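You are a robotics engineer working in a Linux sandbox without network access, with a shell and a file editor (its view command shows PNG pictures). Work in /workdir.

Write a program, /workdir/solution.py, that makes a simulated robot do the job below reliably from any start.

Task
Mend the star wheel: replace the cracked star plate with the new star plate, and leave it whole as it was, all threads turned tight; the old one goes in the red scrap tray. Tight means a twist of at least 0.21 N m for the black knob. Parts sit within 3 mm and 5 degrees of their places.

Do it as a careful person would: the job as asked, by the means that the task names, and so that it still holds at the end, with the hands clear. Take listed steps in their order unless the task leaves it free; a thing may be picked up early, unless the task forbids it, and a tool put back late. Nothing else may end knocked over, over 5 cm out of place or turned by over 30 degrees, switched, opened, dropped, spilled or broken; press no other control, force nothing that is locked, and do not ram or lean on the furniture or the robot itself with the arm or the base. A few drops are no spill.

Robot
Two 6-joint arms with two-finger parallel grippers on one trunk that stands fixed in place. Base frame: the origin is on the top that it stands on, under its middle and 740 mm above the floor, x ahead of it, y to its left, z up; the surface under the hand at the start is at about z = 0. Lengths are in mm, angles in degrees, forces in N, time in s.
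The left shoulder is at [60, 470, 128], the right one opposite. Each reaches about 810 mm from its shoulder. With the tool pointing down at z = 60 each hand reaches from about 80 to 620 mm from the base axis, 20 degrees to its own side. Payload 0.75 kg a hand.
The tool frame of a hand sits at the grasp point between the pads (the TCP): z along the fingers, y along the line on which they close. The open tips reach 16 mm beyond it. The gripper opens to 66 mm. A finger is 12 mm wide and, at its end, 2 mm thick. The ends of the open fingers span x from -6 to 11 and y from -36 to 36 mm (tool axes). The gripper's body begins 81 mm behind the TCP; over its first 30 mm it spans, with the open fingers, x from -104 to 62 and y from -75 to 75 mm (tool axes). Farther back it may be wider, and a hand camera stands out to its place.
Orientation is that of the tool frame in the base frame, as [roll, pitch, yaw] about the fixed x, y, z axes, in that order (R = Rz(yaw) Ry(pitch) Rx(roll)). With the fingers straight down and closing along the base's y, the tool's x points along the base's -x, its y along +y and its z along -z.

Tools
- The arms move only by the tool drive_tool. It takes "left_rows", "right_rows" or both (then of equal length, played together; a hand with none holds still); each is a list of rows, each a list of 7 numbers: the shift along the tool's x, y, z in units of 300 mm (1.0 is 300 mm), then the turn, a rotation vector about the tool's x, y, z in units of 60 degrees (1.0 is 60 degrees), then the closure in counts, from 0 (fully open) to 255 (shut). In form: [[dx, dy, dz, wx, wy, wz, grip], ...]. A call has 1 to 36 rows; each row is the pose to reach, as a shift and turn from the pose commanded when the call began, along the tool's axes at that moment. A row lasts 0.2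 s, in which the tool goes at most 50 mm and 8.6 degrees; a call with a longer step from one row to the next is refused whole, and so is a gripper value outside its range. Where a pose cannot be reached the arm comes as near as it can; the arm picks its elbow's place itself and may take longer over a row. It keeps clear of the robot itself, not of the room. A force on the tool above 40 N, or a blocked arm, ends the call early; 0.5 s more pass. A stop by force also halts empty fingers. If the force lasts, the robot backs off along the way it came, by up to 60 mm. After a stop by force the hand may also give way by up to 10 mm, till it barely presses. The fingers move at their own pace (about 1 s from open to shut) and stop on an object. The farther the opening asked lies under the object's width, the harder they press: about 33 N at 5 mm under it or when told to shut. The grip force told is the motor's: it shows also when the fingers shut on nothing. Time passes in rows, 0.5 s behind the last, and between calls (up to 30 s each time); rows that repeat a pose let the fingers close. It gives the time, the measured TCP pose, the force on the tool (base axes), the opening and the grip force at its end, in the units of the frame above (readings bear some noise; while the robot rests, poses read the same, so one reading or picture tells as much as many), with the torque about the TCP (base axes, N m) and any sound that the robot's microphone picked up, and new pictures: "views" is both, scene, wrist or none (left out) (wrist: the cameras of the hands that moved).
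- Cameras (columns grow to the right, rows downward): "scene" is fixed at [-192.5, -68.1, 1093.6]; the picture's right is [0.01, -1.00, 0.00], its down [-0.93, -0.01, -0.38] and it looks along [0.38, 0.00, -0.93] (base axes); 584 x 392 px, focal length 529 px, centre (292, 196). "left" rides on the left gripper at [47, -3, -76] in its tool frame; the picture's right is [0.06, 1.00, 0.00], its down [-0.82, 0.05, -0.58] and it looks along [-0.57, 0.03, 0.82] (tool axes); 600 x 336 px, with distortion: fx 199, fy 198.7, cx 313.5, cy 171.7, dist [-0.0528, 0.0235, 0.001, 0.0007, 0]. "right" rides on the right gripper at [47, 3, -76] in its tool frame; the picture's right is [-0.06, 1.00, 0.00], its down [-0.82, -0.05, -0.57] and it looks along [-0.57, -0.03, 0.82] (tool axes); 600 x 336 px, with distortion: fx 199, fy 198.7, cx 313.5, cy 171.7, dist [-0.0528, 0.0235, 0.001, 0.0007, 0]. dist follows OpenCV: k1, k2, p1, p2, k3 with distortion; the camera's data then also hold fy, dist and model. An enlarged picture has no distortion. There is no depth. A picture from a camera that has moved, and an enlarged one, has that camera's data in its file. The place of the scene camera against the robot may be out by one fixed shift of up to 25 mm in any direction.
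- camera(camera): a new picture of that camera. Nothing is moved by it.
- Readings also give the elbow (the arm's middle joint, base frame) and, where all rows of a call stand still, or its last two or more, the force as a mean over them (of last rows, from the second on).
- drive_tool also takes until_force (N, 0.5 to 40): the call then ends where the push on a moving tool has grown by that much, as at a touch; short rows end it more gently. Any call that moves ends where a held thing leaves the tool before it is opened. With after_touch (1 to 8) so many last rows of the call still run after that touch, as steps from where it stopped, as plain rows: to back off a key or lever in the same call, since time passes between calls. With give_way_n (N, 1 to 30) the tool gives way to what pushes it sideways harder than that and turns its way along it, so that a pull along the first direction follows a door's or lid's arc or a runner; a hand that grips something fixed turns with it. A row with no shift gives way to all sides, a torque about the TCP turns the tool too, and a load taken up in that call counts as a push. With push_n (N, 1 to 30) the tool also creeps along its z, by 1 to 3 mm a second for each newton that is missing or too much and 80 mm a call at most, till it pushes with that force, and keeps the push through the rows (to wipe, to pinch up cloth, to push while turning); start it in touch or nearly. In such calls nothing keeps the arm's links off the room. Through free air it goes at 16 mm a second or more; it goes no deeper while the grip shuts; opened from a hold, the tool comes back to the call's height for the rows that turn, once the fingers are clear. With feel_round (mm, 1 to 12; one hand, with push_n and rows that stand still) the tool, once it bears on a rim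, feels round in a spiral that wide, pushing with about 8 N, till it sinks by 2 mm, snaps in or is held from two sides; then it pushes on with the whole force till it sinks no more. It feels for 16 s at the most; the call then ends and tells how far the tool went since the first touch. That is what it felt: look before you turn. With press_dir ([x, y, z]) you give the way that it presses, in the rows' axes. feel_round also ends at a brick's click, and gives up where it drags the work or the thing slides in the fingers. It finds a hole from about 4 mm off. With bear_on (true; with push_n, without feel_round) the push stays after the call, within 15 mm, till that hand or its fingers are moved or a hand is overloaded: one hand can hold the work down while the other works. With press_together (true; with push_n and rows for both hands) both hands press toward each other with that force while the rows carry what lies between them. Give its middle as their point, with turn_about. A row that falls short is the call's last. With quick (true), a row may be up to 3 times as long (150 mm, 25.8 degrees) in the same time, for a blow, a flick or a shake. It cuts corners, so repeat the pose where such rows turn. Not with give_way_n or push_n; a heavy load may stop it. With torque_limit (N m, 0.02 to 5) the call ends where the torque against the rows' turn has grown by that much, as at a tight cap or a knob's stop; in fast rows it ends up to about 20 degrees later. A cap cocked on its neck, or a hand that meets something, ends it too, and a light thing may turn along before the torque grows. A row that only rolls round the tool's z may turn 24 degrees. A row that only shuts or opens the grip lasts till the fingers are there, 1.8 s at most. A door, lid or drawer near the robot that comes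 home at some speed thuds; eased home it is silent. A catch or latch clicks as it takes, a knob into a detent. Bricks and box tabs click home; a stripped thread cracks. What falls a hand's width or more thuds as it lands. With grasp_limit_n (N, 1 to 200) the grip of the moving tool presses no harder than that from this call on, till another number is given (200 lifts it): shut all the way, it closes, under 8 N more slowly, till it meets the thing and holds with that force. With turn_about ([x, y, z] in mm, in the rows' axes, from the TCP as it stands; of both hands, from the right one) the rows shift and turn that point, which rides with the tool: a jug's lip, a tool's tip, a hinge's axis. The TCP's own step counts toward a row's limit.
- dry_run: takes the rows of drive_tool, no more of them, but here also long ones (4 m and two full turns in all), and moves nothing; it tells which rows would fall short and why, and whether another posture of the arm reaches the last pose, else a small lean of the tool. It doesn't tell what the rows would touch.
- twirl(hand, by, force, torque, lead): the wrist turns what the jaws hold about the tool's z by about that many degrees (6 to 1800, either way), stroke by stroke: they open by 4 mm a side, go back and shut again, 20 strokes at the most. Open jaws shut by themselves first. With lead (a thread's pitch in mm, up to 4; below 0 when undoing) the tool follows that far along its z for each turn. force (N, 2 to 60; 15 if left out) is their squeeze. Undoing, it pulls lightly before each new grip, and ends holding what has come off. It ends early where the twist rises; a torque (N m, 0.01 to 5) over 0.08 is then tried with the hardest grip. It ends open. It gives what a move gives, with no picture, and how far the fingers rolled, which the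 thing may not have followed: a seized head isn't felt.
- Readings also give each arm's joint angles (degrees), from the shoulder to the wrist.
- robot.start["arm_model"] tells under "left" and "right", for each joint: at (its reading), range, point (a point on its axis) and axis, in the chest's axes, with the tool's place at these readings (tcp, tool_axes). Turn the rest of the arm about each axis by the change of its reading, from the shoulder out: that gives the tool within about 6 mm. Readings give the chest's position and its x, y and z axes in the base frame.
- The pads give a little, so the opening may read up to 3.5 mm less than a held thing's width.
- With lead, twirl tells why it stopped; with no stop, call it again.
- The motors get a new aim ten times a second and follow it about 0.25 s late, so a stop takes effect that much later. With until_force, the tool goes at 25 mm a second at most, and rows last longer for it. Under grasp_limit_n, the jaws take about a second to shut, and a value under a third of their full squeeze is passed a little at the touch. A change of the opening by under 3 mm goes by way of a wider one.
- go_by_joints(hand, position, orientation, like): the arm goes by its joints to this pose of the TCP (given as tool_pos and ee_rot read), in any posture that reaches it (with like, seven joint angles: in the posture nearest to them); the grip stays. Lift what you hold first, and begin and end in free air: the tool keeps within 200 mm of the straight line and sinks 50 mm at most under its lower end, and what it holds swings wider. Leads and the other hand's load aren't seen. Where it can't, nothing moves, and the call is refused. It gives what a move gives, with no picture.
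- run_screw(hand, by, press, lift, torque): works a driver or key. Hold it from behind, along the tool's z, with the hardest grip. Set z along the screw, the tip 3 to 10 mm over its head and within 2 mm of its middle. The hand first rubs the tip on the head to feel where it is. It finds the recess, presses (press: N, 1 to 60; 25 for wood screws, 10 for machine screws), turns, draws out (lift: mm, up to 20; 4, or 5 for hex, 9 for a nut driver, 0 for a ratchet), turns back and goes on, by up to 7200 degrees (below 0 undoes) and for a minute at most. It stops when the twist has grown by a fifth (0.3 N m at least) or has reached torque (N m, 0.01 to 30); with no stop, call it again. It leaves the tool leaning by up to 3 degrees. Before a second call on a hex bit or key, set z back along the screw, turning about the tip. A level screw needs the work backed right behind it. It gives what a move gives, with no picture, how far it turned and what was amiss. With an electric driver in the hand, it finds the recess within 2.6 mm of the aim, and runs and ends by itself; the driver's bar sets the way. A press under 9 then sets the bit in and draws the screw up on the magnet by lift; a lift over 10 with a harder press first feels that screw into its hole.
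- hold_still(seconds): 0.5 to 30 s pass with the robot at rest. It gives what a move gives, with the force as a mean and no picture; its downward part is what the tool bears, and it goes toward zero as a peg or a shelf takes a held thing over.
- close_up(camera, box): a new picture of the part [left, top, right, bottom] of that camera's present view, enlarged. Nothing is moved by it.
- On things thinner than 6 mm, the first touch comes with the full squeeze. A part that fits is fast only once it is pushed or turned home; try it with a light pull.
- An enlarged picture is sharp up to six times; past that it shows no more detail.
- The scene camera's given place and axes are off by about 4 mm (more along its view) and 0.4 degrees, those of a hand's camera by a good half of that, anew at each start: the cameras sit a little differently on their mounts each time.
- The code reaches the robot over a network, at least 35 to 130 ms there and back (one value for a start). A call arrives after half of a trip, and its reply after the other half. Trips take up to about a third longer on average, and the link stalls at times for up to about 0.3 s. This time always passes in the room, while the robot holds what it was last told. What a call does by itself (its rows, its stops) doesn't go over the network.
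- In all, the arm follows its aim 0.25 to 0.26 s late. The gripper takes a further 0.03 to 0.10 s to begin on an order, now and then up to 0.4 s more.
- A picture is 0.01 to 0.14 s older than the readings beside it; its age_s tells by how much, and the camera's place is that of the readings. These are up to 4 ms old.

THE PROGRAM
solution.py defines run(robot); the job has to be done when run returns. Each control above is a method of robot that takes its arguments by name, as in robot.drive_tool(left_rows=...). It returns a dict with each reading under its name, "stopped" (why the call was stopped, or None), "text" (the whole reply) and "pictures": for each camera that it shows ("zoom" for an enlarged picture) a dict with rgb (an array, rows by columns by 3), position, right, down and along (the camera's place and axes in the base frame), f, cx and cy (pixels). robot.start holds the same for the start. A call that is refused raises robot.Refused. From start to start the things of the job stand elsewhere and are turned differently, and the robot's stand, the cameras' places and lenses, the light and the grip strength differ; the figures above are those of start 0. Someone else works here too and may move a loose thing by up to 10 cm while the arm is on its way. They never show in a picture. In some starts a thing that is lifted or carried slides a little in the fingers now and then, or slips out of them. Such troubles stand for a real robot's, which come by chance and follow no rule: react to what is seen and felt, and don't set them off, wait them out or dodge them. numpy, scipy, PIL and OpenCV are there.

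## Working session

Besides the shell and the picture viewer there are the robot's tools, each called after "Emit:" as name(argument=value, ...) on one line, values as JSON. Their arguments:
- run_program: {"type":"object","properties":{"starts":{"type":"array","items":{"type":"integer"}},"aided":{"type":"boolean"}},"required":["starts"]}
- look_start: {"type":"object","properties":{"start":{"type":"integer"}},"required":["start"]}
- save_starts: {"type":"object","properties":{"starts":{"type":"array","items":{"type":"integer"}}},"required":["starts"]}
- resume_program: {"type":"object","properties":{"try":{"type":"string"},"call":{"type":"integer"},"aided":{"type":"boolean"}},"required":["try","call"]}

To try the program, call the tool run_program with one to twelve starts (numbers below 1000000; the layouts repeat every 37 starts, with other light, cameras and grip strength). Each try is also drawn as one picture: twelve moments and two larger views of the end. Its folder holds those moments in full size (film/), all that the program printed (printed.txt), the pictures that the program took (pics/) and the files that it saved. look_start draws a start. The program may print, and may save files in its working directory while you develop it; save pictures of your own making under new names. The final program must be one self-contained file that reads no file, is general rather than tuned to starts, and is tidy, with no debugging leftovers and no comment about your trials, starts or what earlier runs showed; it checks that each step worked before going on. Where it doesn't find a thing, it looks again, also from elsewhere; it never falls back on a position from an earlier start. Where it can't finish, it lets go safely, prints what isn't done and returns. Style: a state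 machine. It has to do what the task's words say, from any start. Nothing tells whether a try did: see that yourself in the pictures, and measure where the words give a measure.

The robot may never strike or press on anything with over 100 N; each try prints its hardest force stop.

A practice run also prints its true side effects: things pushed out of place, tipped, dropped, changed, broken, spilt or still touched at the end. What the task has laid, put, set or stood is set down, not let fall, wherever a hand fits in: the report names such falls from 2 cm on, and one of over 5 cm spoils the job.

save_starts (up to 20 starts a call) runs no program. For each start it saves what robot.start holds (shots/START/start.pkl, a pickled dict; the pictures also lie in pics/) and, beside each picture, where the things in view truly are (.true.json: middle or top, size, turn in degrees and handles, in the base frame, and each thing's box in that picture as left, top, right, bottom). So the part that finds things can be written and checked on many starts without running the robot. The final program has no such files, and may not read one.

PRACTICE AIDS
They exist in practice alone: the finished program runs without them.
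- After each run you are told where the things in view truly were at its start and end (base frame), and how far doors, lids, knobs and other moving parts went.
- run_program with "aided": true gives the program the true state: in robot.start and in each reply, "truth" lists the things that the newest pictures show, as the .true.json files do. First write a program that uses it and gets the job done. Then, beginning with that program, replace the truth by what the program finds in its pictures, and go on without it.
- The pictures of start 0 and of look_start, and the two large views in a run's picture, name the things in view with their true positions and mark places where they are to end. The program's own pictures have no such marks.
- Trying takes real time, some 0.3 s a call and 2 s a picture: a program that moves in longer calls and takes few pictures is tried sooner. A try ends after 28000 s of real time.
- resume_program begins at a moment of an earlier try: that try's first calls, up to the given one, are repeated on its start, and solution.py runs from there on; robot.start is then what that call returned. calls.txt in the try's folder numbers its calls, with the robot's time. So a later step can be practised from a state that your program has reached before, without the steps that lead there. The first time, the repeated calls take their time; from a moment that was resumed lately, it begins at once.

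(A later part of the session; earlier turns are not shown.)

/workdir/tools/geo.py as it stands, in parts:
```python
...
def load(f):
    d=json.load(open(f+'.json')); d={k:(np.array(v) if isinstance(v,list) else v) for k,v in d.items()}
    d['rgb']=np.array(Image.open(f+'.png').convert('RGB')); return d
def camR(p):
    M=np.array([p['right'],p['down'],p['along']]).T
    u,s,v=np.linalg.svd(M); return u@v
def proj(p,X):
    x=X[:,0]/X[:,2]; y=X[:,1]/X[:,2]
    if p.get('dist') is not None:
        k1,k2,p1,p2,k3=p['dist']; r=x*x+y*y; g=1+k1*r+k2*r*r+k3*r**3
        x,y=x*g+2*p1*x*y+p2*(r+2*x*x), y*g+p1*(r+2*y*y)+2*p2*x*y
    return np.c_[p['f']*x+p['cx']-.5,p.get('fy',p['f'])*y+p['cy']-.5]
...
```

View /tmp/a.png

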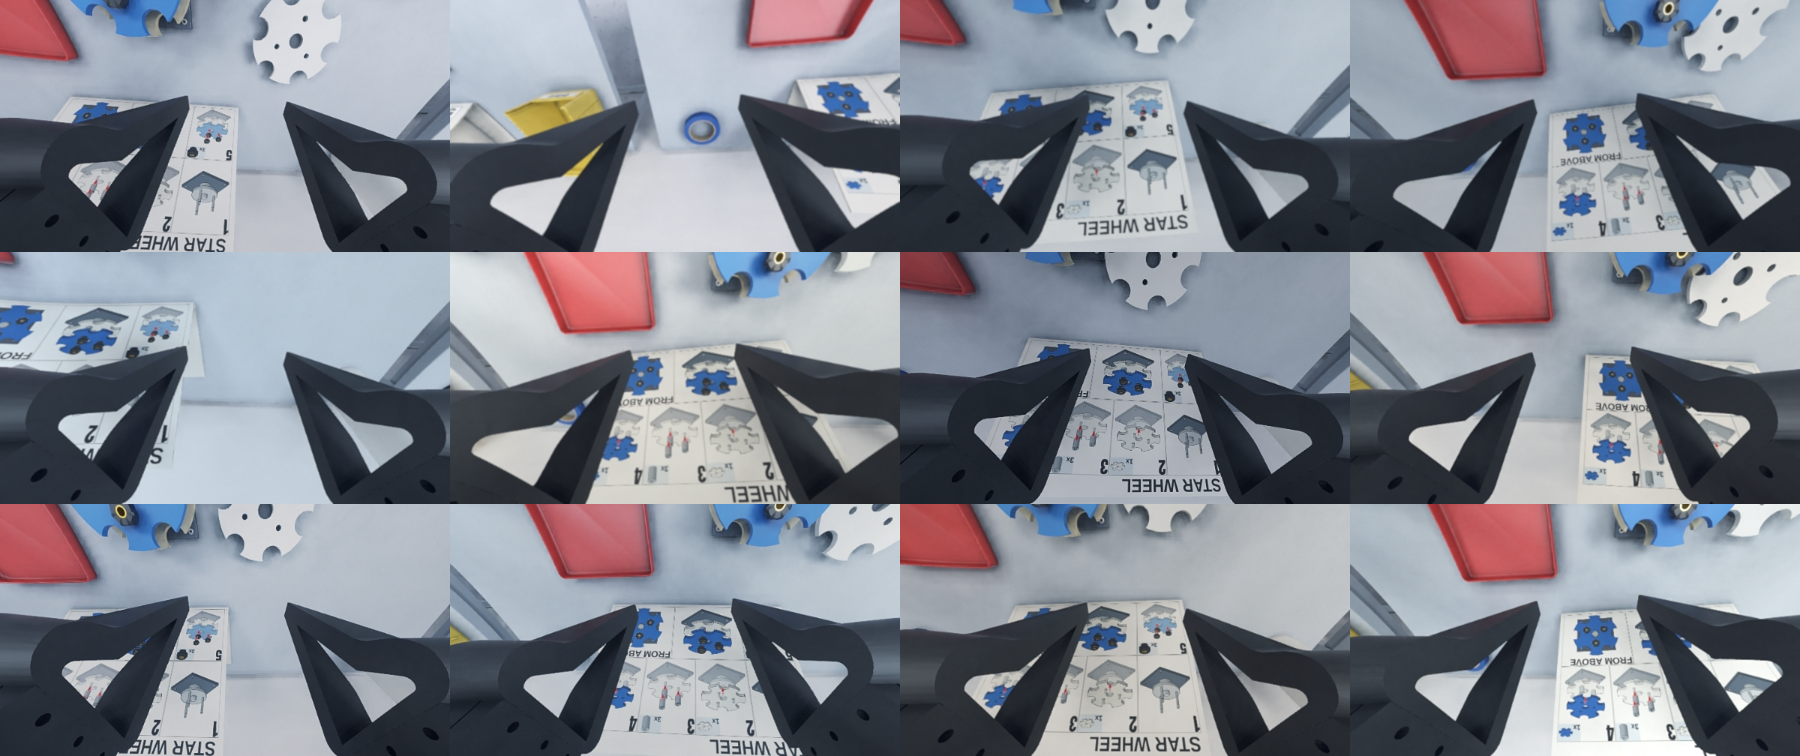

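```bash
cd /workdir; cat > /tmp/f.py <<'EOF'
import sys,glob; sys.path.insert(0,'/workdir/tools')
from geo import *
np.set_printoptions(suppress=True,precision=2,linewidth=200)
log=pickle.load(open('/workdir/runs/004_start0/log.pkl','rb'))
for e in log: print(e['tag'],e['R'].T@(e['pic']['position']-e['p']),e['q'][-1])
ims=[]
for side in ('left','right'):
  row=[]
  for s in range(6):
    st=pickle.load(open(f'/workdir/shots/{s}/start.pkl','rb'))
    p=st['pictures'][side]; R=Rot.from_euler('xyz',st[side+'_ee_rot'],degrees=True).as_matrix()
    P=np.array([[x,y,16] for x in (-6,6) for y in (-33,33)]+[[0,0,0]])
    uv=proj(p,(P@R.T+st[side+'_tool_pos']-p['position'])@camR(p))
    im=cv2.resize(p['rgb'][115:165,225:405],None,fx=4,fy=4,interpolation=cv2.INTER_CUBIC)
    for u in uv: cv2.circle(im,(int((u[0]-225+.5)*4),int((u[1]-115+.5)*4)),2,(255,0,0),-1)
    row.append(im)
  ims.append(np.vstack(row))
Image.fromarray(np.hstack(ims)).save('/tmp/a.png')
EOF
python3 /tmp/f.py
```

```text
0 [ 47.36  -2.87 -75.26] 74.5
1 [ 47.45  -2.94 -75.06] 69.8
z [ 47.45  -3.04 -75.06] 69.8
2 [ 46.98  -3.23 -75.14] -5.2
3 [ 47.22  -3.62 -75.2 ] -0.7
4 [ 46.66  -3.16 -75.22] -75.4
5 [ 47.11  -2.36 -74.84] -175.2
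6 [ 46.6   -2.4  -74.99] -175.3
7 [ 46.85  -2.17 -75.02] -175.2
shut [ 46.7   -2.22 -75.11] -175.4
shutz [ 46.7   -2.22 -75.11] -175.4
```

View /tmp/a.png

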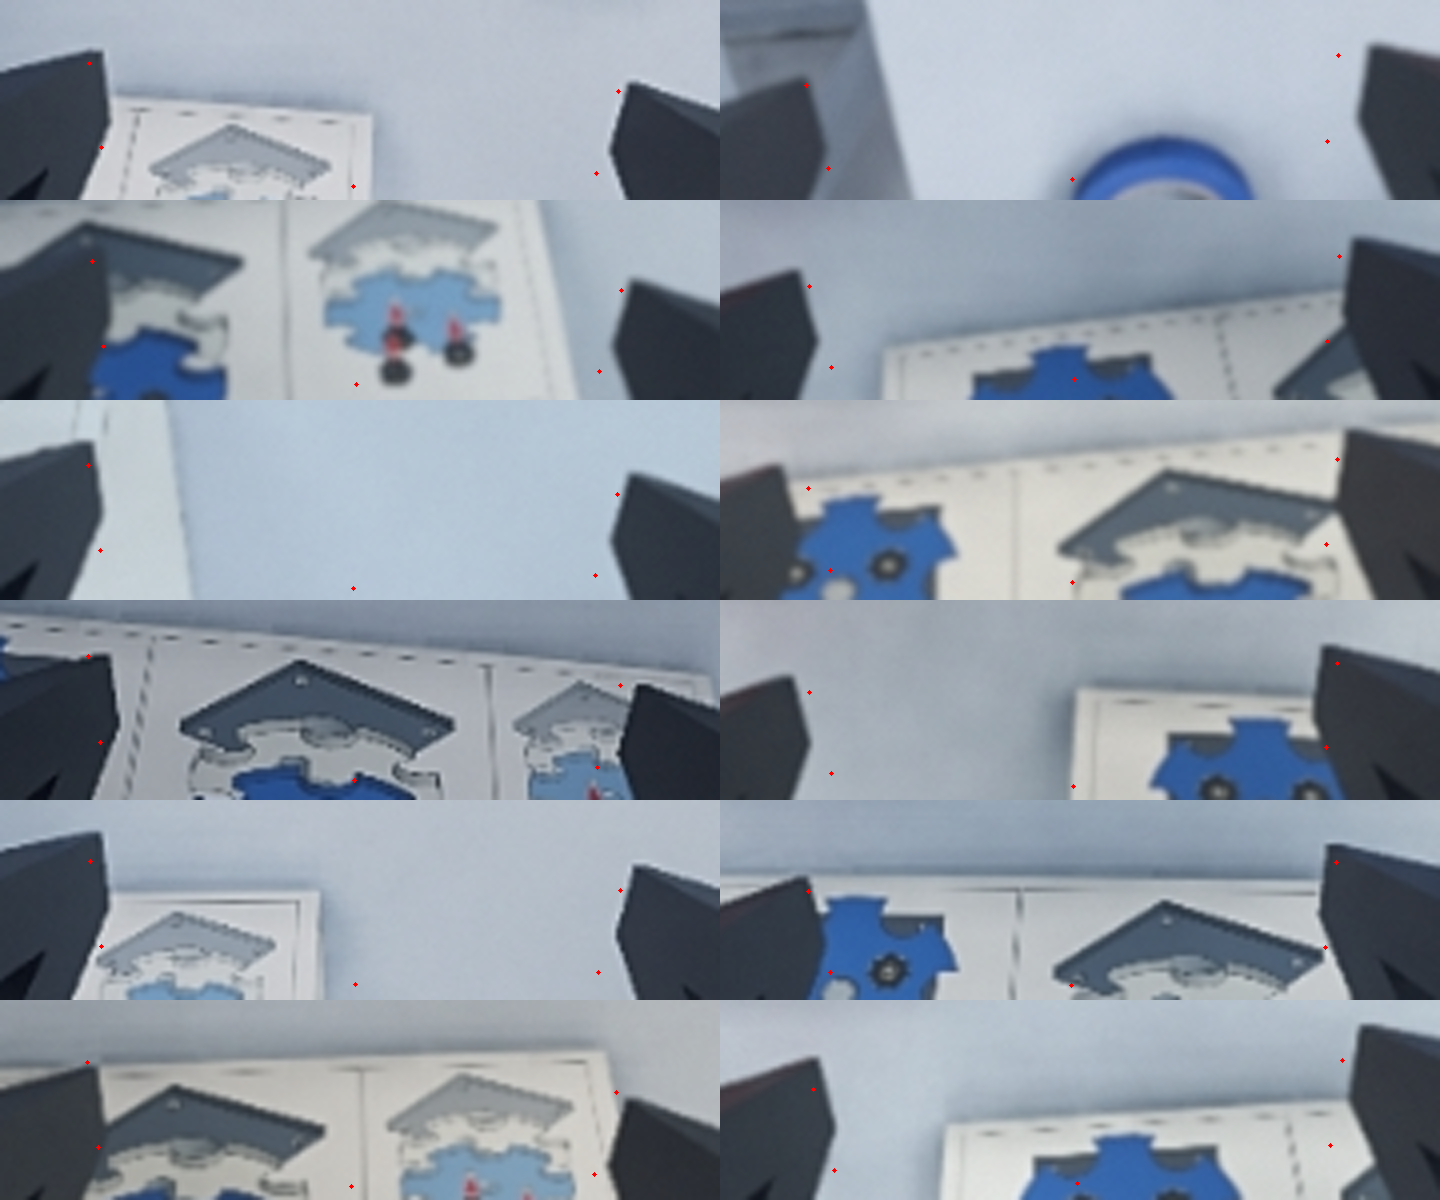

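```bash
cd /workdir; cat > dev/a_geom.py <<'EOF'
import cv2
import numpy as np
from scipy import ndimage
from scipy.spatial.transform import Rotation

# ---------------------------------------------------------------------------
# Poses: 4 x 4 matrices, mm and degrees
# ---------------------------------------------------------------------------


def pose(position=(0, 0, 0), turn=(0, 0, 0)):
    """The pose with this position and this rotation vector."""
    T = np.eye(4)
    T[:3, :3] = Rotation.from_rotvec(turn, degrees=True).as_matrix()
    T[:3, 3] = position
    return T


def upright(xy, z, yaw=0.0):
    return pose((xy[0], xy[1], z), (0, 0, yaw))


def hand_down(xy, z, yaw):
    """A tool pose with the fingers down and the camera looking toward yaw."""
    return upright(xy, z, yaw) @ pose(turn=(0, 180, 0))


def inverse(T):
    return np.linalg.inv(T)


def apply(T, points):
    return np.asarray(points, float) @ T[:3, :3].T + T[:3, 3]


def nudged(T, step):
    """T shifted by step[:3] and turned about its own origin by step[3:], in base axes."""
    moved = pose(T[:3, 3] + step[:3], step[3:])
    moved[:3, :3] = moved[:3, :3] @ T[:3, :3]
    return moved


def gap(start, end):
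    """The step with which nudged() leads from start to end."""
    turn = Rotation.from_matrix(end[:3, :3] @ start[:3, :3].T).as_rotvec(degrees=True)
    return np.r_[end[:3, 3] - start[:3, 3], turn]


def raised(T, by):
    return pose((0, 0, by)) @ T


def at_height(T, z):
    return raised(T, z - T[2, 3])


def wrap(angle, period=360.0):
    return (angle + period / 2) % period - period / 2


def heading(vector):
    return float(np.degrees(np.arctan2(vector[1], vector[0])))


def toward(yaw):
    return np.array([np.cos(np.radians(yaw)), np.sin(np.radians(yaw))])


def lean(T):
    """The angle between a pose's z axis and the vertical."""
    return float(np.degrees(np.arccos(min(1.0, abs(T[2, 2])))))


def norm(vector):
    return float(np.linalg.norm(vector))


EOF
cat > dev/b_arm.py <<'EOF'
# ---------------------------------------------------------------------------
# Arms
# ---------------------------------------------------------------------------


class Setback(Exception):
    """A step did not work out."""


class Chain:
    """The kinematics of one arm's six moving joints."""

    MOVING = [0, 1, 3, 4, 5, 6]

    def __init__(self, model, chest):
        self.rest = np.array(model["at"])[self.MOVING]
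        self.limits = np.array(model["range"])[self.MOVING]
        self.points = np.array(model["point"])[self.MOVING] + chest
        axes = np.array(model["axis"])[self.MOVING]
        self.axes = axes / np.linalg.norm(axes, axis=1)[:, None]
        turn = Rotation.from_matrix(np.array(model["tool_axes"]).T).as_rotvec(degrees=True)
        self.tool = pose(np.array(model["tcp"]) + chest, turn)

    def forward(self, joints):
        """The tool's pose, and its step (as in nudged) for a degree of each joint."""
        T, axes, points = np.eye(4), [], []
        for axis, point, angle in zip(self.axes, self.points, joints - self.rest):
            axes.append(T[:3, :3] @ axis)
            points.append(apply(T, point))
            T = T @ pose(point, axis * angle) @ pose(-point)
        T, axes = T @ self.tool, np.array(axes)
        return T, np.vstack([np.radians(np.cross(axes, T[:3, 3] - np.array(points))).T, axes.T])

    def solve(self, target, joints):
        """The joint angles near the given ones that reach target, or None."""
        joints = np.array(joints, float)
        for _ in range(25):
            T, jacobian = self.forward(joints)
            step = np.linalg.lstsq(jacobian, gap(T, target), rcond=None)[0]
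            joints += step / max(1.0, np.abs(step).max() / 25)
            if np.abs(step).max() < 0.01:
                return joints
        return None


class Arm:
    """One arm. Its poses are true ones: the readings, put right by what its camera saw."""

    PLAY = np.array([0.22, 0.7, 0.45, 0.17, 0.17, 0.22])  # how far friction lets each joint trail
    FORCE_STOP = 20.0

    def __init__(self, robot, side):
        self.robot, self.side = robot, side
        self.chain = Chain(robot.start["arm_model"][side], np.array(robot.start["chest position"]))
        self.shoulder = self.chain.points[1, :2]
        self.closure = 0
        self.lead = np.zeros(6)  # how far each joint's aim lies ahead of it
        self.offsets = np.zeros(6)  # true joint angles less the readings
        self.sightings = []
        self.joints = None
        self.note(robot.start)
        self.mount = inverse(self.read) @ camera_pose(robot.start["pictures"][side])

    # -- readings

    def note(self, reply, aimed=None):
        self.reply = reply
        self.read = pose(reply[self.side + "_tool_pos"])
        self.read[:3, :3] = Rotation.from_euler("xyz", reply[self.side + "_ee_rot"], degrees=True).as_matrix()
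        rounded = np.array(reply[self.side + "_joint angles"])[Chain.MOVING]
        joints = self.chain.solve(self.read, rounded)
        if joints is None or np.abs(joints - rounded).max() > 1:
            joints = rounded
        if aimed is None or reply["stopped"]:
            self.lead = np.zeros(6)
        else:
            self.lead = self.lead + aimed - (joints - self.joints)
        self.joints = joints
        self.width = reply[self.side + "_width"]
        self.force = np.array(reply[self.side + "_wrist_force"])
        return reply

    @property
    def tool(self):
        return self.chain.forward(self.joints + self.offsets)[0]

    @property
    def aim(self):
        return self.chain.forward(self.joints + self.offsets + self.lead)[0]

    def correct(self, tool):
        """Take tool as the true pose at the present readings."""
        joints = self.chain.solve(tool, self.joints + self.offsets)
        if joints is not None:
            self.offsets = joints - self.joints

    def outward(self, xy):
        return heading(np.asarray(xy)[:2] - self.shoulder)

    def twist(self, T):
        """How far the hand is rolled from looking away from its shoulder."""
        return wrap(heading(-T[:3, 0]) - self.outward(T[:2, 3]))

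    def look(self, box=None):
        if box is None:
            picture = self.robot.camera(camera=self.side)["pictures"][self.side]
        else:
            picture = self.robot.close_up(camera=self.side, box=[int(v) for v in box])["pictures"]["zoom"]
        return View(picture, self.tool @ self.mount)

    # -- motion

    def play(self, steps, **options):
        """Move the joints' aim through these steps, each counted from the present aim."""
        aim = self.joints + self.lead
        start = inverse(self.chain.forward(aim)[0])
        rows = []
        for step in steps:
            row = gap(np.eye(4), start @ self.chain.forward(aim + step)[0])
            rows.append([*map(float, row[:3] / 300), *map(float, row[3:] / 60), self.closure])
        return self.note(self.robot.drive_tool(**{self.side + "_rows": rows}, **options), steps[-1])

    def follow(self, poses, **options):
        """Go through the poses, each joint's aim leading by its play. False if stopped."""
        joints, aims = self.joints + self.offsets, []
        start = self.joints + self.offsets + np.clip(self.lead, -self.PLAY, self.PLAY)
        lead = np.clip(self.lead, -self.PLAY, self.PLAY)
        for T in poses:
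            after = self.chain.solve(T, joints)
            if after is None or np.any(after < self.chain.limits[:, 0]) or np.any(after > self.chain.limits[:, 1]):
                raise Setback(f"the {self.side} hand cannot reach {np.round(T[:3, 3])}")
            lead = np.clip(lead + 4 * (after - joints), -self.PLAY, self.PLAY)
            joints = after
            aims.append(joints + lead)
        start = self.joints + self.offsets + self.lead
        for first in range(0, len(aims), 36):
            batch = aims[first:first + 36]
            if self.play([aim - start for aim in batch], **options)["stopped"]:
                return False
            start = batch[-1]
        return True

    def path(self, start, end, stride):
        """Poses along a straight line, rolling the way that the wrist's range allows."""
        roll = self.twist(end) - self.twist(start) + wrap(self.outward(end[:2, 3]) - self.outward(start[:2, 3]))
        step = gap(nudged(start, np.r_[0, 0, 0, 0, 0, roll]), end)
        count = int(np.ceil(max(1, norm(step[:3]) / stride, (abs(roll) + norm(step[3:])) / 6)))
        shares = np.arange(1, count + 1) / count
        return [nudged(nudged(start, np.r_[0, 0, 0, 0, 0, roll * s]), step * s) for s in shares]

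    def move(self, *targets, stride=30.0, **options):
        poses = [self.tool]
        for target in targets:
            poses += self.path(poses[-1], target, stride)
        return self.follow(poses[1:], **options)

    def settle(self, target, within=0.5, tries=10):
        """Work off what friction leaves between the free hand and target."""
        for _ in range(tries):
            self.lead = np.clip(self.lead, -self.PLAY, self.PLAY)
            T, jacobian = self.chain.forward(self.joints + self.offsets)
            miss = gap(T, target)
            rough = abs(miss[2]) > 1.5 + within or norm(miss[3:]) > 0.6 + within or norm(miss[:2]) > 2.5 + within
            if rough:
                step = np.linalg.solve(jacobian, miss)
            elif norm(miss[:2]) > within:
                step = np.zeros(6)
                step[3:5] = 0.8 * np.linalg.solve(jacobian[:2, 3:5], miss[:2])
            else:
                return True
            lead = np.clip(6 * step, -self.PLAY, self.PLAY)
            change = np.where(np.abs(step) > 0.06, step + lead - self.lead, -0.3 * self.lead)
            self.play([change / 2, change])
        return False

    def jaws(self, width, **options):
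        self.closure = int(np.clip(round(255 * (1 - width / 66)), 0, 255))
        self.play([np.zeros(6)], **options)


EOF
cat > dev/c_view.py <<'EOF'
# ---------------------------------------------------------------------------
# Pictures, and fitting the edges of known shapes to them
# ---------------------------------------------------------------------------


def camera_pose(picture):
    axes = np.array([picture["right"], picture["down"], picture["along"]]).T
    return pose(picture["position"], Rotation.from_matrix(axes).as_rotvec(degrees=True))


def sample(image, pixels):
    """The image's values at an (n, m, 2) array of pixels."""
    pixels = np.clip(pixels, -1e4, 1e4).astype(np.float32)
    return cv2.remap(image, pixels[..., 0], pixels[..., 1], cv2.INTER_LINEAR, borderMode=cv2.BORDER_REPLICATE)


def edge_field(image, blur, floor):
    """Cosine and sine of twice the edges' direction, fading where the contrast is under floor."""
    smooth = cv2.GaussianBlur(image, (0, 0), blur)
    dx = cv2.Sobel(smooth, cv2.CV_32F, 1, 0, scale=1 / 8)
    dy = cv2.Sobel(smooth, cv2.CV_32F, 0, 1, scale=1 / 8)
    xx, xy, yy = (dx * dx).mean(2), (dx * dy).mean(2), (dy * dy).mean(2)
    return np.dstack([xx - yy, 2 * xy]) / (xx + yy + floor ** 2)[..., None]


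class View:
    """A picture with its lens and the pose of its camera."""

    def __init__(self, picture, camera=None):
        self.rgb = np.asarray(picture["rgb"], np.float32)
        self.camera = camera_pose(picture) if camera is None else camera
        self.focal = np.array([picture["f"], picture.get("fy") or picture["f"]], float)
        self.centre = np.array([picture["cx"], picture["cy"]], float) - 0.5
        self.dist = np.zeros(5) if picture.get("dist") is None else np.array(picture["dist"], float)

    def project(self, points):
        local = apply(inverse(self.camera), points)
        depth = np.maximum(local[..., 2], 1.0)
        x, y = local[..., 0] / depth, local[..., 1] / depth
        k1, k2, p1, p2, k3 = self.dist
        rr = x * x + y * y
        gain = 1 + rr * (k1 + rr * (k2 + rr * k3))
        bent = [x * gain + 2 * p1 * x * y + p2 * (rr + 2 * x * x), y * gain + p1 * (rr + 2 * y * y) + 2 * p2 * x * y]
        return np.stack(bent, -1) * self.focal + self.centre

    def on_level(self, pixels, z):
        """Where the rays through these pixels meet the level z."""
        flat = (np.reshape(pixels, (-1, 1, 2)) - self.centre) / self.focal
        flat = cv2.undistortPoints(flat, np.eye(3), self.dist).reshape(-1, 2)
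        rays = np.c_[flat, np.ones(len(flat))] @ self.camera[:3, :3].T
        return self.camera[:3, 3] + rays * ((z - self.camera[2, 3]) / np.minimum(rays[:, 2:], -1e-3))

    def shows(self, pixels, margin=2):
        height, width = self.rgb.shape[:2]
        return np.all((pixels >= margin) & (pixels <= np.array([width, height]) - 1 - margin), axis=-1)

    def edges(self, shape, T):
        """A shape's edge points at pose T: in space, in the picture, and their normals there."""
        points, tangents = shape(apply(inverse(T), self.camera[:3, 3]))
        pixels = self.project(apply(T, points))
        along = self.project(apply(T, points + 0.05 * tangents)) - pixels
        along /= np.linalg.norm(along, axis=1)[:, None] + 1e-12
        keep = self.shows(pixels)
        return apply(T, points)[keep], pixels[keep], np.c_[-along[:, 1], along[:, 0]][keep]

    def nearest_edges(self, pixels, normals, reach):
        """How far along each normal the likeliest edge lies, and its contrast."""
        steps = np.arange(-reach - 2, reach + 2.01, 0.5)
        profile = sample(self.rgb, pixels[:, None] + normals[:, None] * steps[:, None])
        slope = 2 * ndimage.gaussian_filter1d(profile, 1.4, axis=1, order=1, mode="nearest")
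        slope = np.sqrt((slope ** 2).mean(2))
        before, here, after = slope[:, :-2], slope[:, 1:-1], slope[:, 2:]
        merit = (here >= before) & (here > after)
        merit = merit * here / (here + 6) * np.exp(-0.5 * (steps[1:-1] / (0.7 * reach)) ** 2)
        best = np.arange(len(pixels)), merit.argmax(1)
        bend = np.minimum(before[best] - 2 * here[best] + after[best], -1e-6)
        shift = np.clip(0.25 * (before[best] - after[best]) / bend, -0.25, 0.25)
        return steps[1:-1][best[1]] + shift, here[best] * (merit[best] > 0)


def fit(views, shape, guess, spread, reaches=(5, 3, 2, 1.5, 1.5), start=None):
    """The pose near guess at which shape lies on the views' edges, and the share of it that does.

    spread tells how far guess may be out, for each part of a step as in nudged().
    """
    T, share = guess if start is None else start, 0.0
    stiffness = np.diag(1 / np.array(spread, float) ** 2)
    for reach in reaches:
        slopes, misses, contrasts = [], [], []
        for view in views:
            points, pixels, normals = view.edges(shape, T)
            if not len(points):
                continue
            moves = [np.broadcast_to(axis, points.shape) for axis in np.eye(3)]
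            moves += [np.radians(np.cross(axis, points - T[:3, 3])) for axis in np.eye(3)]
            slopes.append(((view.project(points + 0.01 * np.array(moves)) - pixels) * normals).sum(2).T / 0.01)
            miss, contrast = view.nearest_edges(pixels, normals, reach)
            misses.append(miss)
            contrasts.append(contrast)
        if sum(map(len, misses)) < 12:
            return T, 0.0
        slopes, misses, contrasts = np.vstack(slopes), np.concatenate(misses), np.concatenate(contrasts)
        step, off = np.zeros(6), gap(guess, T)
        for scale in reach * np.array([1, 0.6, 0.4, 0.3, 0.25, 0.25]):
            weights = contrasts ** 2 / (contrasts ** 2 + 4) / (1 + ((misses - slopes @ step) / scale) ** 2) ** 2
            weighted = slopes.T * weights
            step = np.linalg.solve(weighted @ slopes + stiffness, weighted @ misses - stiffness @ off)
        T = nudged(T, step)
        share = float(np.mean((np.abs(misses - slopes @ step) < 0.6 * reach) & (contrasts > 1.2)))
    return T, share


def slide(view, shape, guess, span, step, yaws=(0,), blur=1.2):
    """The best match of shape among level shifts of guess by up to span and the given turns."""
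    field = edge_field(view.rgb, blur, 1.5)
    line = np.arange(-span, span + 0.01, step)
    shifts = np.stack(np.meshgrid(line, line, [0.0]), -1).reshape(-1, 3)
    best = guess, -1.0
    for yaw in yaws:
        T = guess @ pose(turn=(0, 0, yaw))
        points, _, normals = view.edges(shape, T)
        if len(points) < 12:
            continue
        pixels = view.project(points + shifts[:, None])
        doubled = np.c_[normals[:, 0] ** 2 - normals[:, 1] ** 2, 2 * normals[:, 0] * normals[:, 1]]
        scores = ((sample(field, pixels) * doubled).sum(2) * view.shows(pixels)).mean(1)
        if scores.max() > best[1]:
            best = pose(shifts[scores.argmax()]) @ T, float(scores.max())
    return best


EOF
cat > dev/d_shapes.py <<'EOF'
# ---------------------------------------------------------------------------
# The parts' shapes. Each has its origin in the middle of its underside, and
# gives the edge points and their tangents as seen from an eye in its own frame.
# ---------------------------------------------------------------------------

PLATE_RADIUS, PLATE_THICK = 80.0, 10.0
POCKET_CIRCLE, POCKET_RADIUS = 74.0, 18.5
BORE_RADIUS, HOLE_RADIUS = 12.75, 4.75
STUDS = [36.0 * toward(angle) for angle in (0, 120, 240)]
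POCKETS = [POCKET_CIRCLE * toward(angle) for angle in range(30, 360, 60)]


def arc(centre, radius, count, first=0.0, last=360.0):
    """Points on a circle's arc, and their directions from its centre."""
    normals = toward(first + (last - first) * (np.arange(count) + 0.5) / count).T
    return np.asarray(centre) + radius * normals, normals


def at_level(points, normals, z):
    flat = np.zeros(len(points))
    return np.c_[points, flat + z], np.c_[-normals[:, 1], normals[:, 0], flat]


def joined(pieces):
    return np.vstack([piece[0] for piece in pieces]), np.vstack([piece[1] for piece in pieces])


def plate_outline():
    """The rim and the bore of a star plate, with normals that point out of the material."""
    R, C, r = PLATE_RADIUS, POCKET_CIRCLE, POCKET_RADIUS
    tooth = 30 - np.degrees(np.arccos((R * R + C * C - r * r) / (2 * R * C)))
    pocket = np.degrees(np.arccos((r * r + C * C - R * R) / (2 * r * C)))
    teeth = joined([arc((0, 0), R, 16, angle - tooth, angle + tooth) for angle in range(0, 360, 60)])
    hollows = [arc(at, r, 22, heading(-at) - pocket, heading(-at) + pocket) for at in POCKETS]
    points, normals = joined(hollows + [arc((0, 0), BORE_RADIUS, 30)])
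    return joined([teeth, (points, -normals)])


OUTLINE = plate_outline()
HOLES = joined([(points, -normals) for points, normals in (arc(at, HOLE_RADIUS, 16) for at in STUDS)])


def in_plate(points):
    radius = np.linalg.norm(points, axis=-1)
    solid = (radius < PLATE_RADIUS) & (radius > BORE_RADIUS)
    for centres, size in ((POCKETS, POCKET_RADIUS), (STUDS, HOLE_RADIUS)):
        for centre in centres:
            solid &= np.linalg.norm(points - centre, axis=-1) > size
    return solid


def plate_shape(holes=True, faces=True):
    """A star plate; faces: with the edges between its top and the sides in view."""
    points, normals = joined([OUTLINE, HOLES]) if holes else OUTLINE

    def shape(eye):
        sight = (eye[:2] - points) * PLATE_THICK / max(eye[2], 2 * PLATE_THICK)
        side = (sight * normals).sum(1)
        low = (side > 0) & ~in_plate(points + sight) & ~in_plate(points + sight / 2)
        top = (side <= 0) | (faces & (side > 2))
        return joined([at_level(points[top], normals[top], PLATE_THICK), at_level(points[low], normals[low], 0)])

    return shape


EOF
cat > dev/dbg.py <<'EOF'
import pickle, traceback
np.set_printoptions(suppress=True,precision=2,linewidth=200)
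LOG=[]
_look=Arm.look
def look(self,box=None):
    v=_look(self,box)
    LOG.append(dict(side=self.side,box=box,rgb=cv2.imencode('.png',v.rgb.astype(np.uint8))[1],cam=v.camera,focal=v.focal,centre=v.centre,dist=v.dist,read=self.read,tool=self.tool,joints=self.joints,offsets=self.offsets,mount=self.mount,width=self.width,n=self.robot._n))
    return v
Arm.look=look
_run=run
def run(robot):
    try: _run(robot)
    except Exception: print(traceback.format_exc()[-900:])
    pickle.dump((LOG,robot.start['arm_model'] if 'arm_model' in robot.start else None),open('log.pkl','wb'))
    print('\n'*1500)
EOF
cat > dev/e4.py <<'EOF'
def run(robot):
    L,R=Arm(robot,'left'),Arm(robot,'right')
    W=[t for t in robot.start['truth'] if t['name']=='blue star plate'][0]['centre'][:2]
    B=upright(W,92,0)
    for a,s in ((R,-1),(L,1)):
        a.move(at_height(a.tool,300),hand_down((280,470*s),300,0))
    for a,s in ((L,1),(R,-1)):
        a.move(hand_down((290,490*s),110,0))
        for w in (66,36,8):
            a.jaws(w); a.look(); a.look((163,90,463,258))
        a.jaws(66)
        a.move(at_height(a.tool,200))
        for tw in (0,-90,-170,90,170):
            T=hand_down(W,200,a.outward(W)+tw)
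            a.move(T); n=robot._n; ok=a.settle(T); print(ok,robot._n-n,gap(a.tool,T))
            v=a.look()
            S,sc=slide(v,plate_shape(False,False),B,25,1.5)
            F,sh=fit([v],plate_shape(False,False),B,(15,15,15,5,5,5),start=S)
            print(a.side,tw,sc,sh,gap(a.read,B@inverse(F)@a.tool))
        a.move(hand_down(W,200,a.outward(W)),hand_down((280,470*s),250,0))
EOF
cat > mk.sh <<'EOF'
#!/bin/bash
cd /workdir; cat dev/a_geom.py dev/c_view.py dev/d_shapes.py dev/b_arm.py "$@" dev/dbg.py > solution.py; cat dev/a_geom.py dev/c_view.py dev/d_shapes.py dev/b_arm.py > tools/lib.py; python3 -m py_compile solution.py; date
EOF
chmod +x mk.sh; ./mk.sh dev/e4.py
```

```text
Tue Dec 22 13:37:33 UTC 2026
```

Emit:
run_program(starts=[0,2,3], aided=true)

```text
start 0: the program ran to its end; ended at 134 s after 91 calls; force stops 0; side effects: none; picture: runs/009_start0/film.png
truly, at the start (base frame, mm): new star plate middle [247.0, 314.0, 29.0], turned -41.0 degrees; blue star plate middle [175.0, 50.0, 97.0], turned -90.0 degrees; black knob middle [211.0, 50.0, 113.0], turned -90.0 degrees; black knob middle [157.0, 81.0, 113.0], turned -90.0 degrees; black knob middle [157.0, 19.0, 113.0], turned -90.0 degrees; cracked star plate middle [175.0, 50.0, 55.0], turned -90.0 degrees; red scrap tray top [205.0, -240.0, 4.0], turned -180.0 degrees; plate stand middle [247.0, 314.0, 12.0], turned -61.0 degrees; star wheel leaflet middle [495.0, 7.0, 133.0], turned -91.0 degrees; masking tape middle [535.0, -450.0, 13.0], turned -90.0 degrees; red scrap tray middle [205.0, -240.0, 14.0], turned -90.0 degrees
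truly, at the end (base frame, mm): new star plate middle [247.0, 314.0, 29.0], turned -41.0 degrees; blue star plate middle [175.0, 50.0, 97.0], turned -90.0 degrees; black knob middle [211.0, 50.0, 113.0], turned -90.0 degrees; black knob middle [157.0, 81.0, 113.0], turned -90.0 degrees; black knob middle [157.0, 19.0, 113.0], turned -90.0 degrees; cracked star plate middle [175.0, 50.0, 55.0], turned -90.0 degrees; red scrap tray top [205.0, -240.0, 4.0], turned -180.0 degrees; plate stand middle [247.0, 314.0, 12.0], turned -61.0 degrees; paper towel roll middle [535.0, 580.0, 115.0], turned -90.0 degrees; red scrap tray middle [205.0, -240.0, 14.0], turned -90.0 degrees; masking tape middle [535.0, -450.0, 13.0], turned -90.0 degrees
0.7  -0.4  -0.08  0.43]
left -170 0.7858482298163169 0.9030837004405287 [2.68 3.96 2.18 0.15 1.92 0.8 ]
True 2 [ 0.3   0.4  -1.2  -0.05  0.19 -0.07]
left 90 0.820074590967642 0.948051948051948 [0.05 3.43 2.54 0.07 2.16 0.76]
True 7 [ 0.1   0.3  -0.4   0.22 -0.18 -0.17]
left 170 0.773601913199574 0.9220183486238532 [2.5  3.79 2.47 0.03 1.89 0.82]
True 6 [ 0.1   0.4  -0.3   0.06  0.29 -0.08]
right 0 0.6573020054279427 0.8952380952380953 [-1.42  6.92 -5.7   0.6  -2.43 -1.55]
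True 2 [ 0.1  -0.3   0.4  -0.18 -0.37  0.12]
right -90 0.6292600634008295 0.9070796460176991 [-3.19  5.02 -5.84  0.68 -1.9  -1.58]
True 6 [-0.3   0.    0.5  -0.   -0.    0.12]
right -170 0.61044203498273 0.9414225941422594 [-4.85  6.72 -5.75  1.08 -1.95 -1.52]
True 4 [ 0.2   0.   -0.3  -0.08  0.12  0.12]
right 90 0.5569725317048643 0.8847926267281107 [-2.69  9.21 -5.86  0.87 -2.3  -1.62]
True 3 [-0.1   0.3  -0.6  -0.05  0.13 -0.08]
right 170 0.5604065870853465 0.8739130434782608 [-4.57  7.41 -5.62  1.11 -1.94 -1.53]

start 2: the program ran to its end; ended at 0 s after 0 calls; force stops 0; side effects: none; picture: runs/009_start2/film.png
truly, at the start (base frame, mm): new star plate middle [141.0, 220.0, 29.0], turned -88.0 degrees; blue star plate middle [175.0, 50.0, 97.0], turned -90.0 degrees; black knob middle [211.0, 50.0, 113.0], turned -90.0 degrees; black knob middle [157.0, 81.0, 113.0], turned -90.0 degrees; black knob middle [157.0, 19.0, 113.0], turned -90.0 degrees; cracked star plate middle [175.0, 50.0, 55.0], turned -90.0 degrees; red scrap tray top [205.0, -240.0, 4.0], turned 180.0 degrees; star wheel leaflet middle [454.0, -41.0, 133.0], turned -86.0 degrees; plate stand middle [141.0, 220.0, 12.0], turned -108.0 degrees; red scrap tray middle [205.0, -240.0, 14.0], turned -90.0 degrees; paper towel roll middle [535.0, 580.0, 115.0], turned -90.0 degrees
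truly, at the end (base frame, mm): new star plate middle [141.0, 220.0, 29.0], turned -88.0 degrees; blue star plate middle [175.0, 50.0, 97.0], turned -90.0 degrees; black knob middle [211.0, 50.0, 113.0], turned -90.0 degrees; black knob middle [157.0, 81.0, 113.0], turned -90.0 degrees; black knob middle [157.0, 19.0, 113.0], turned -90.0 degrees; cracked star plate middle [175.0, 50.0, 55.0], turned -90.0 degrees; red scrap tray top [205.0, -240.0, 4.0], turned 180.0 degrees; star wheel leaflet middle [454.0, -41.0, 133.0], turned -86.0 degrees; plate stand middle [141.0, 220.0, 12.0], turned -108.0 degrees; red scrap tray middle [205.0, -240.0, 14.0], turned -90.0 degrees; paper towel roll middle [535.0, 580.0, 115.0], turned -90.0 degrees
Traceback (most recent call last):
  File "solution.py", line 485, in run
    try: _run(robot)
         ~~~~^^^^^^^
  File "solution.py", line 459, in run
    a.move(at_height(a.tool,300),hand_down((280,470*s),300,0))
    ~~~~~~^^^^^^^^^^^^^^^^^^^^^^^^^^^^^^^^^^^^^^^^^^^^^^^^^^^^
  File "solution.py", line 428, in move
    return self.follow(poses[1:], **options)
           ~~~~~~~~~~~^^^^^^^^^^^^^^^^^^^^^^
  File "solution.py", line 404, in follow
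    raise Setback(f"the {self.side} hand cannot reach {np.round(T[:3, 3])}")
<run_path>.Setback: the right hand cannot reach [284. -51. 300.]

start 3: the program ran to its end; ended at 148 s after 100 calls; force stops 0; side effects: none; picture: runs/009_start3/film.png
truly, at the start (base frame, mm): new star plate middle [236.0, 200.0, 29.0], turned -107.0 degrees; blue star plate middle [175.0, 50.0, 97.0], turned -90.0 degrees; black knob middle [211.0, 50.0, 113.0], turned -90.0 degrees; black knob middle [157.0, 81.0, 113.0], turned -90.0 degrees; black knob middle [157.0, 19.0, 113.0], turned -90.0 degrees; cracked star plate middle [175.0, 50.0, 55.0], turned -90.0 degrees; red scrap tray top [205.0, -240.0, 4.0], turned 180.0 degrees; star wheel leaflet middle [498.0, 137.0, 133.0], turned -93.0 degrees; plate stand middle [236.0, 200.0, 12.0], turned -127.0 degrees; red scrap tray middle [205.0, -240.0, 14.0], turned -90.0 degrees
truly, at the end (base frame, mm): new star plate middle [236.0, 200.0, 29.0], turned -107.0 degrees; blue star plate middle [175.0, 50.0, 97.0], turned -90.0 degrees; black knob middle [211.0, 50.0, 113.0], turned -90.0 degrees; black knob middle [157.0, 81.0, 113.0], turned -90.0 degrees; black knob middle [157.0, 19.0, 113.0], turned -90.0 degrees; cracked star plate middle [175.0, 50.0, 55.0], turned -90.0 degrees; red scrap tray top [205.0, -240.0, 4.0], turned 180.0 degrees; paper towel roll middle [535.0, 580.0, 115.0], turned -90.0 degrees; red scrap tray middle [205.0, -240.0, 14.0], turned -90.0 degrees; masking tape middle [535.0, -450.0, 13.0], turned -90.0 degrees; plate stand middle [236.0, 200.0, 12.0], turned -127.0 degrees; star wheel leaflet middle [498.0, 137.0, 133.0], turned -93.0 degrees
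170 0.7983516778253611 0.8991228070175439 [ 6.13 -0.4   0.81  1.15 -1.17 -0.01]
False 10 [-0.6   1.2   0.8   0.4   0.42  0.02]
left 90 0.8145503559468233 0.9345794392523364 [ 1.03 -2.11  0.68  0.92 -1.17  0.05]
True 0 [-0.2  -0.3   0.2   0.11 -0.09  0.12]
left 170 0.873746500147192 0.9734513274336283 [ 5.66 -1.52  1.18  1.   -1.09  0.2 ]
True 5 [ 0.    0.   -0.2   0.02  0.1   0.12]
right 0 0.6447511073162693 0.8796680497925311 [ 1.41 -5.63 -2.37 -2.04  0.21  2.07]
True 5 [-0.1  -0.3   1.3   0.12  0.08 -0.08]
right -90 0.6482681711493105 0.9259259259259259 [ 3.35 -3.81 -2.31 -2.16 -0.14  2.07]
False 10 [ -0.8    1.   -11.4   -1.09   0.35  -0.08]
right -170 0.721967604113852 0.9483568075117371 [ 5.4  -4.34 -2.66 -2.36 -0.06  2.17]
True 3 [-0.2  -0.2   1.1  -0.39  0.09 -0.18]
right 90 0.6369785384702557 0.864406779661017 [ 3.84 -7.49 -2.47 -2.3   0.31  2.15]
True 3 [-0.3  -0.1  -0.4   0.13  0.05 -0.08]
right 170 0.6875345393677287 0.9216589861751152 [ 5.48 -5.11 -2.25 -2.55  0.02  2.16]
```

```bash
cd /workdir; for d in $(ls -d runs/* | tail -3); do echo $d; grep . $d/printed.txt | paste - - ; done
```

```text
runs/009_start0
True 2 [0.2  0.3  1.   0.   0.   0.13]	left 0 0.7843442392960072 0.9148936170212766 [-1.02  6.15  2.7   0.34  2.16  0.82]
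True 5 [ 0.    0.1  -1.    0.19  0.05  0.03]	left -90 0.7286975181043661 0.9162995594713657 [1.74 6.97 2.21 0.37 1.87 0.81]
True 2 [-0.1   0.2  -0.7  -0.4  -0.08  0.43]	left -170 0.7858482298163169 0.9030837004405287 [2.68 3.96 2.18 0.15 1.92 0.8 ]
True 2 [ 0.3   0.4  -1.2  -0.05  0.19 -0.07]	left 90 0.820074590967642 0.948051948051948 [0.05 3.43 2.54 0.07 2.16 0.76]
True 7 [ 0.1   0.3  -0.4   0.22 -0.18 -0.17]	left 170 0.773601913199574 0.9220183486238532 [2.5  3.79 2.47 0.03 1.89 0.82]
True 6 [ 0.1   0.4  -0.3   0.06  0.29 -0.08]	right 0 0.6573020054279427 0.8952380952380953 [-1.42  6.92 -5.7   0.6  -2.43 -1.55]
True 2 [ 0.1  -0.3   0.4  -0.18 -0.37  0.12]	right -90 0.6292600634008295 0.9070796460176991 [-3.19  5.02 -5.84  0.68 -1.9  -1.58]
True 6 [-0.3   0.    0.5  -0.   -0.    0.12]	right -170 0.61044203498273 0.9414225941422594 [-4.85  6.72 -5.75  1.08 -1.95 -1.52]
True 4 [ 0.2   0.   -0.3  -0.08  0.12  0.12]	right 90 0.5569725317048643 0.8847926267281107 [-2.69  9.21 -5.86  0.87 -2.3  -1.62]
True 3 [-0.1   0.3  -0.6  -0.05  0.13 -0.08]	right 170 0.5604065870853465 0.8739130434782608 [-4.57  7.41 -5.62  1.11 -1.94 -1.53]
runs/009_start2
Traceback (most recent call last):	  File "solution.py", line 485, in run
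  File "solution.py", line 459, in run	    a.move(at_height(a.tool,300),hand_down((280,470*s),300,0))
    ~~~~~~^^^^^^^^^^^^^^^^^^^^^^^^^^^^^^^^^^^^^^^^^^^^^^^^^^^^	  File "solution.py", line 428, in move
  File "solution.py", line 404, in follow	    raise Setback(f"the {self.side} hand cannot reach {np.round(T[:3, 3])}")
<run_path>.Setback: the right hand cannot reach [284. -51. 300.]	
runs/009_start3
True 3 [-0.4  -0.2   0.8   0.25 -0.14  0.12]	left 0 0.8247181714174026 0.9213973799126638 [-0.32  2.79  0.61  0.92 -1.21  0.04]
True 6 [-0.1   0.3   0.9   0.04  0.22  0.02]	left -90 0.8061766862172793 0.9125 [ 4.6   4.12  1.09  0.98 -1.15  0.02]
True 3 [-0.5  -0.    0.2  -0.    0.    0.02]	left -170 0.7983516778253611 0.8991228070175439 [ 6.13 -0.4   0.81  1.15 -1.17 -0.01]
False 10 [-0.6   1.2   0.8   0.4   0.42  0.02]	left 90 0.8145503559468233 0.9345794392523364 [ 1.03 -2.11  0.68  0.92 -1.17  0.05]
True 0 [-0.2  -0.3   0.2   0.11 -0.09  0.12]	left 170 0.873746500147192 0.9734513274336283 [ 5.66 -1.52  1.18  1.   -1.09  0.2 ]
True 5 [ 0.    0.   -0.2   0.02  0.1   0.12]	right 0 0.6447511073162693 0.8796680497925311 [ 1.41 -5.63 -2.37 -2.04  0.21  2.07]
True 5 [-0.1  -0.3   1.3   0.12  0.08 -0.08]	right -90 0.6482681711493105 0.9259259259259259 [ 3.35 -3.81 -2.31 -2.16 -0.14  2.07]
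False 10 [ -0.8    1.   -11.4   -1.09   0.35  -0.08]	right -170 0.721967604113852 0.9483568075117371 [ 5.4  -4.34 -2.66 -2.36 -0.06  2.17]
True 3 [-0.2  -0.2   1.1  -0.39  0.09 -0.18]	right 90 0.6369785384702557 0.864406779661017 [ 3.84 -7.49 -2.47 -2.3   0.31  2.15]
True 3 [-0.3  -0.1  -0.4   0.13  0.05 -0.08]	right 170 0.6875345393677287 0.9216589861751152 [ 5.48 -5.11 -2.25 -2.55  0.02  2.16]
```

```bash
cd /workdir; python3 - <<'EOF'
s=open('dev/dbg.py').read()
s=s.replace("""    try: _run(robot)
    except Exception: print(traceback.format_exc()[-900:])
""","""    import sys
    out=sys.stdout; sys.stdout=open('out.txt','w',buffering=1)
    try: _run(robot)
    except Exception: print(traceback.format_exc()[-1200:]); out.write('EXC\\n')
    sys.stdout=out
""").replace("    print('\\n'*1500)\n","")
open('dev/dbg.py','w').write(s)
EOF
cat > tools/an.py <<'EOF'
import sys,glob,pickle,json; sys.path.insert(0,'/workdir/tools')
from lib import *
from PIL import Image
np.set_printoptions(suppress=True,precision=2,linewidth=200)
def loadlog(d):
    L,m=pickle.load(open(glob.glob(f'/workdir/runs/{d}/log.pkl')[0],'rb'))
    for e in L:
        v=View.__new__(View); v.rgb=cv2.imdecode(e['rgb'],1).astype(np.float32); v.camera=e['cam']; v.focal=e['focal']; v.centre=e['centre']; v.dist=e['dist']; e['v']=v
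    return L
def draw(v,items=(),s=1,crop=None):
    im=cv2.resize(v.rgb.astype(np.uint8),None,fx=s,fy=s,interpolation=cv2.INTER_CUBIC)
    for it,c in zip(items,[(255,0,0),(0,255,0),(255,255,0),(255,0,255),(0,255,255)]*5):
        uv=v.edges(*it)[1] if isinstance(it,tuple) else v.project(np.array(it,float).reshape(-1,3))
        for u in uv:
            x,y=int((u[0]+.5)*s),int((u[1]+.5)*s)
            if s>1.5 or not isinstance(it,tuple): cv2.circle(im,(x,y),1,c,-1)
            elif 0<=x<im.shape[1] and 0<=y<im.shape[0]: im[y,x]=c
    if crop: im=im[int(crop[1]*s):int(crop[3]*s),int(crop[0]*s):int(crop[2]*s)]
    return im
def grid(ims,cols,out='/tmp/a.png'):
    w=max(i.shape[1] for i in ims);h=max(i.shape[0] for i in ims);rows=(len(ims)+cols-1)//cols
    M=np.zeros((h*rows,w*cols,3),np.uint8)
    for k,i in enumerate(ims): M[k//cols*h:k//cols*h+i.shape[0],k%cols*w:k%cols*w+i.shape[1]]=i
    Image.fromarray(M).save(out)
EOF
cat > /tmp/f.py <<'EOF'
import sys; sys.path.insert(0,'/workdir/tools')
from an import *
from scipy.optimize import least_squares
ims=[];out=[]
for d in ('009_start0','009_start3'):
    L=loadlog(d)
    for side in ('left','right'):
        E=[e for e in L if e['side']==side]; B=upright((175,50),92)
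        cams=[]
        for e in E[6:]:
            v=e['v'];S,sc=slide(v,plate_shape(False,False),B,25,1.5);F,sh=fit([v],plate_shape(False,False),B,(15,15,15,5,5,5),start=S)
            cams.append(B@inverse(F)@v.camera)
        M0=E[0]['mount']
        def res(x):
            M=nudged(M0,np.r_[x[0],x[1],0,x[2],x[3],0])
            return np.concatenate([(gap(e['read'],c@inverse(M))-x[4:])*[1,1,1,3,3,3] for e,c in zip(E[6:],cams)])
        r=least_squares(res,np.zeros(10)); x=r.x; print(d,side,x,r.fun.reshape(-1,6).std(0))
        M=nudged(M0,np.r_[x[0],x[1],0,x[2],x[3],0])
        for e in E[:6]: e['v'].camera=M
        out.append([(e['v'],e['width']) for e in E[:6]])
        if d=='009_start0' and side=='left':
          for e in E[1:4:2]:
            w=e['width']/2; print(w)
            v=e['v']; v2=View.__new__(View); v2.__dict__.update(v.__dict__); v2.rgb=255*(v.rgb/255)**.6
            ims.append(draw(v2,[[[x,y,z] for x in (-6,6) for y in (-w,w) for z in (16,6,-4,-14)]],1.5))
pickle.dump(out,open('/tmp/fing.pkl','wb'))
grid(ims,2)
EOF
python3 /tmp/f.py
```

```text
009_start0 left [ 1.27 -1.3   0.1   0.16  0.85  5.06  2.58  0.22  2.03  0.8 ] [0.14 0.2  0.16 0.08 0.08 0.07]
33.05
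17.9
009_start0 right [-0.55 -1.54  0.22  0.19 -2.99  7.03 -5.6   0.82 -2.14 -1.56] [0.17 0.18 0.11 0.2  0.21 0.11]
009_start3 left [ 2.67 -2.52  0.01 -0.05  2.81  0.93  0.83  0.98 -1.16  0.06] [0.07 0.07 0.19 0.19 0.15 0.22]
009_start3 right [ 1.    1.65 -0.14 -0.19  3.52 -5.36 -2.57 -2.24  0.09  2.13] [0.13 0.25 0.17 0.17 0.04 0.13]
```

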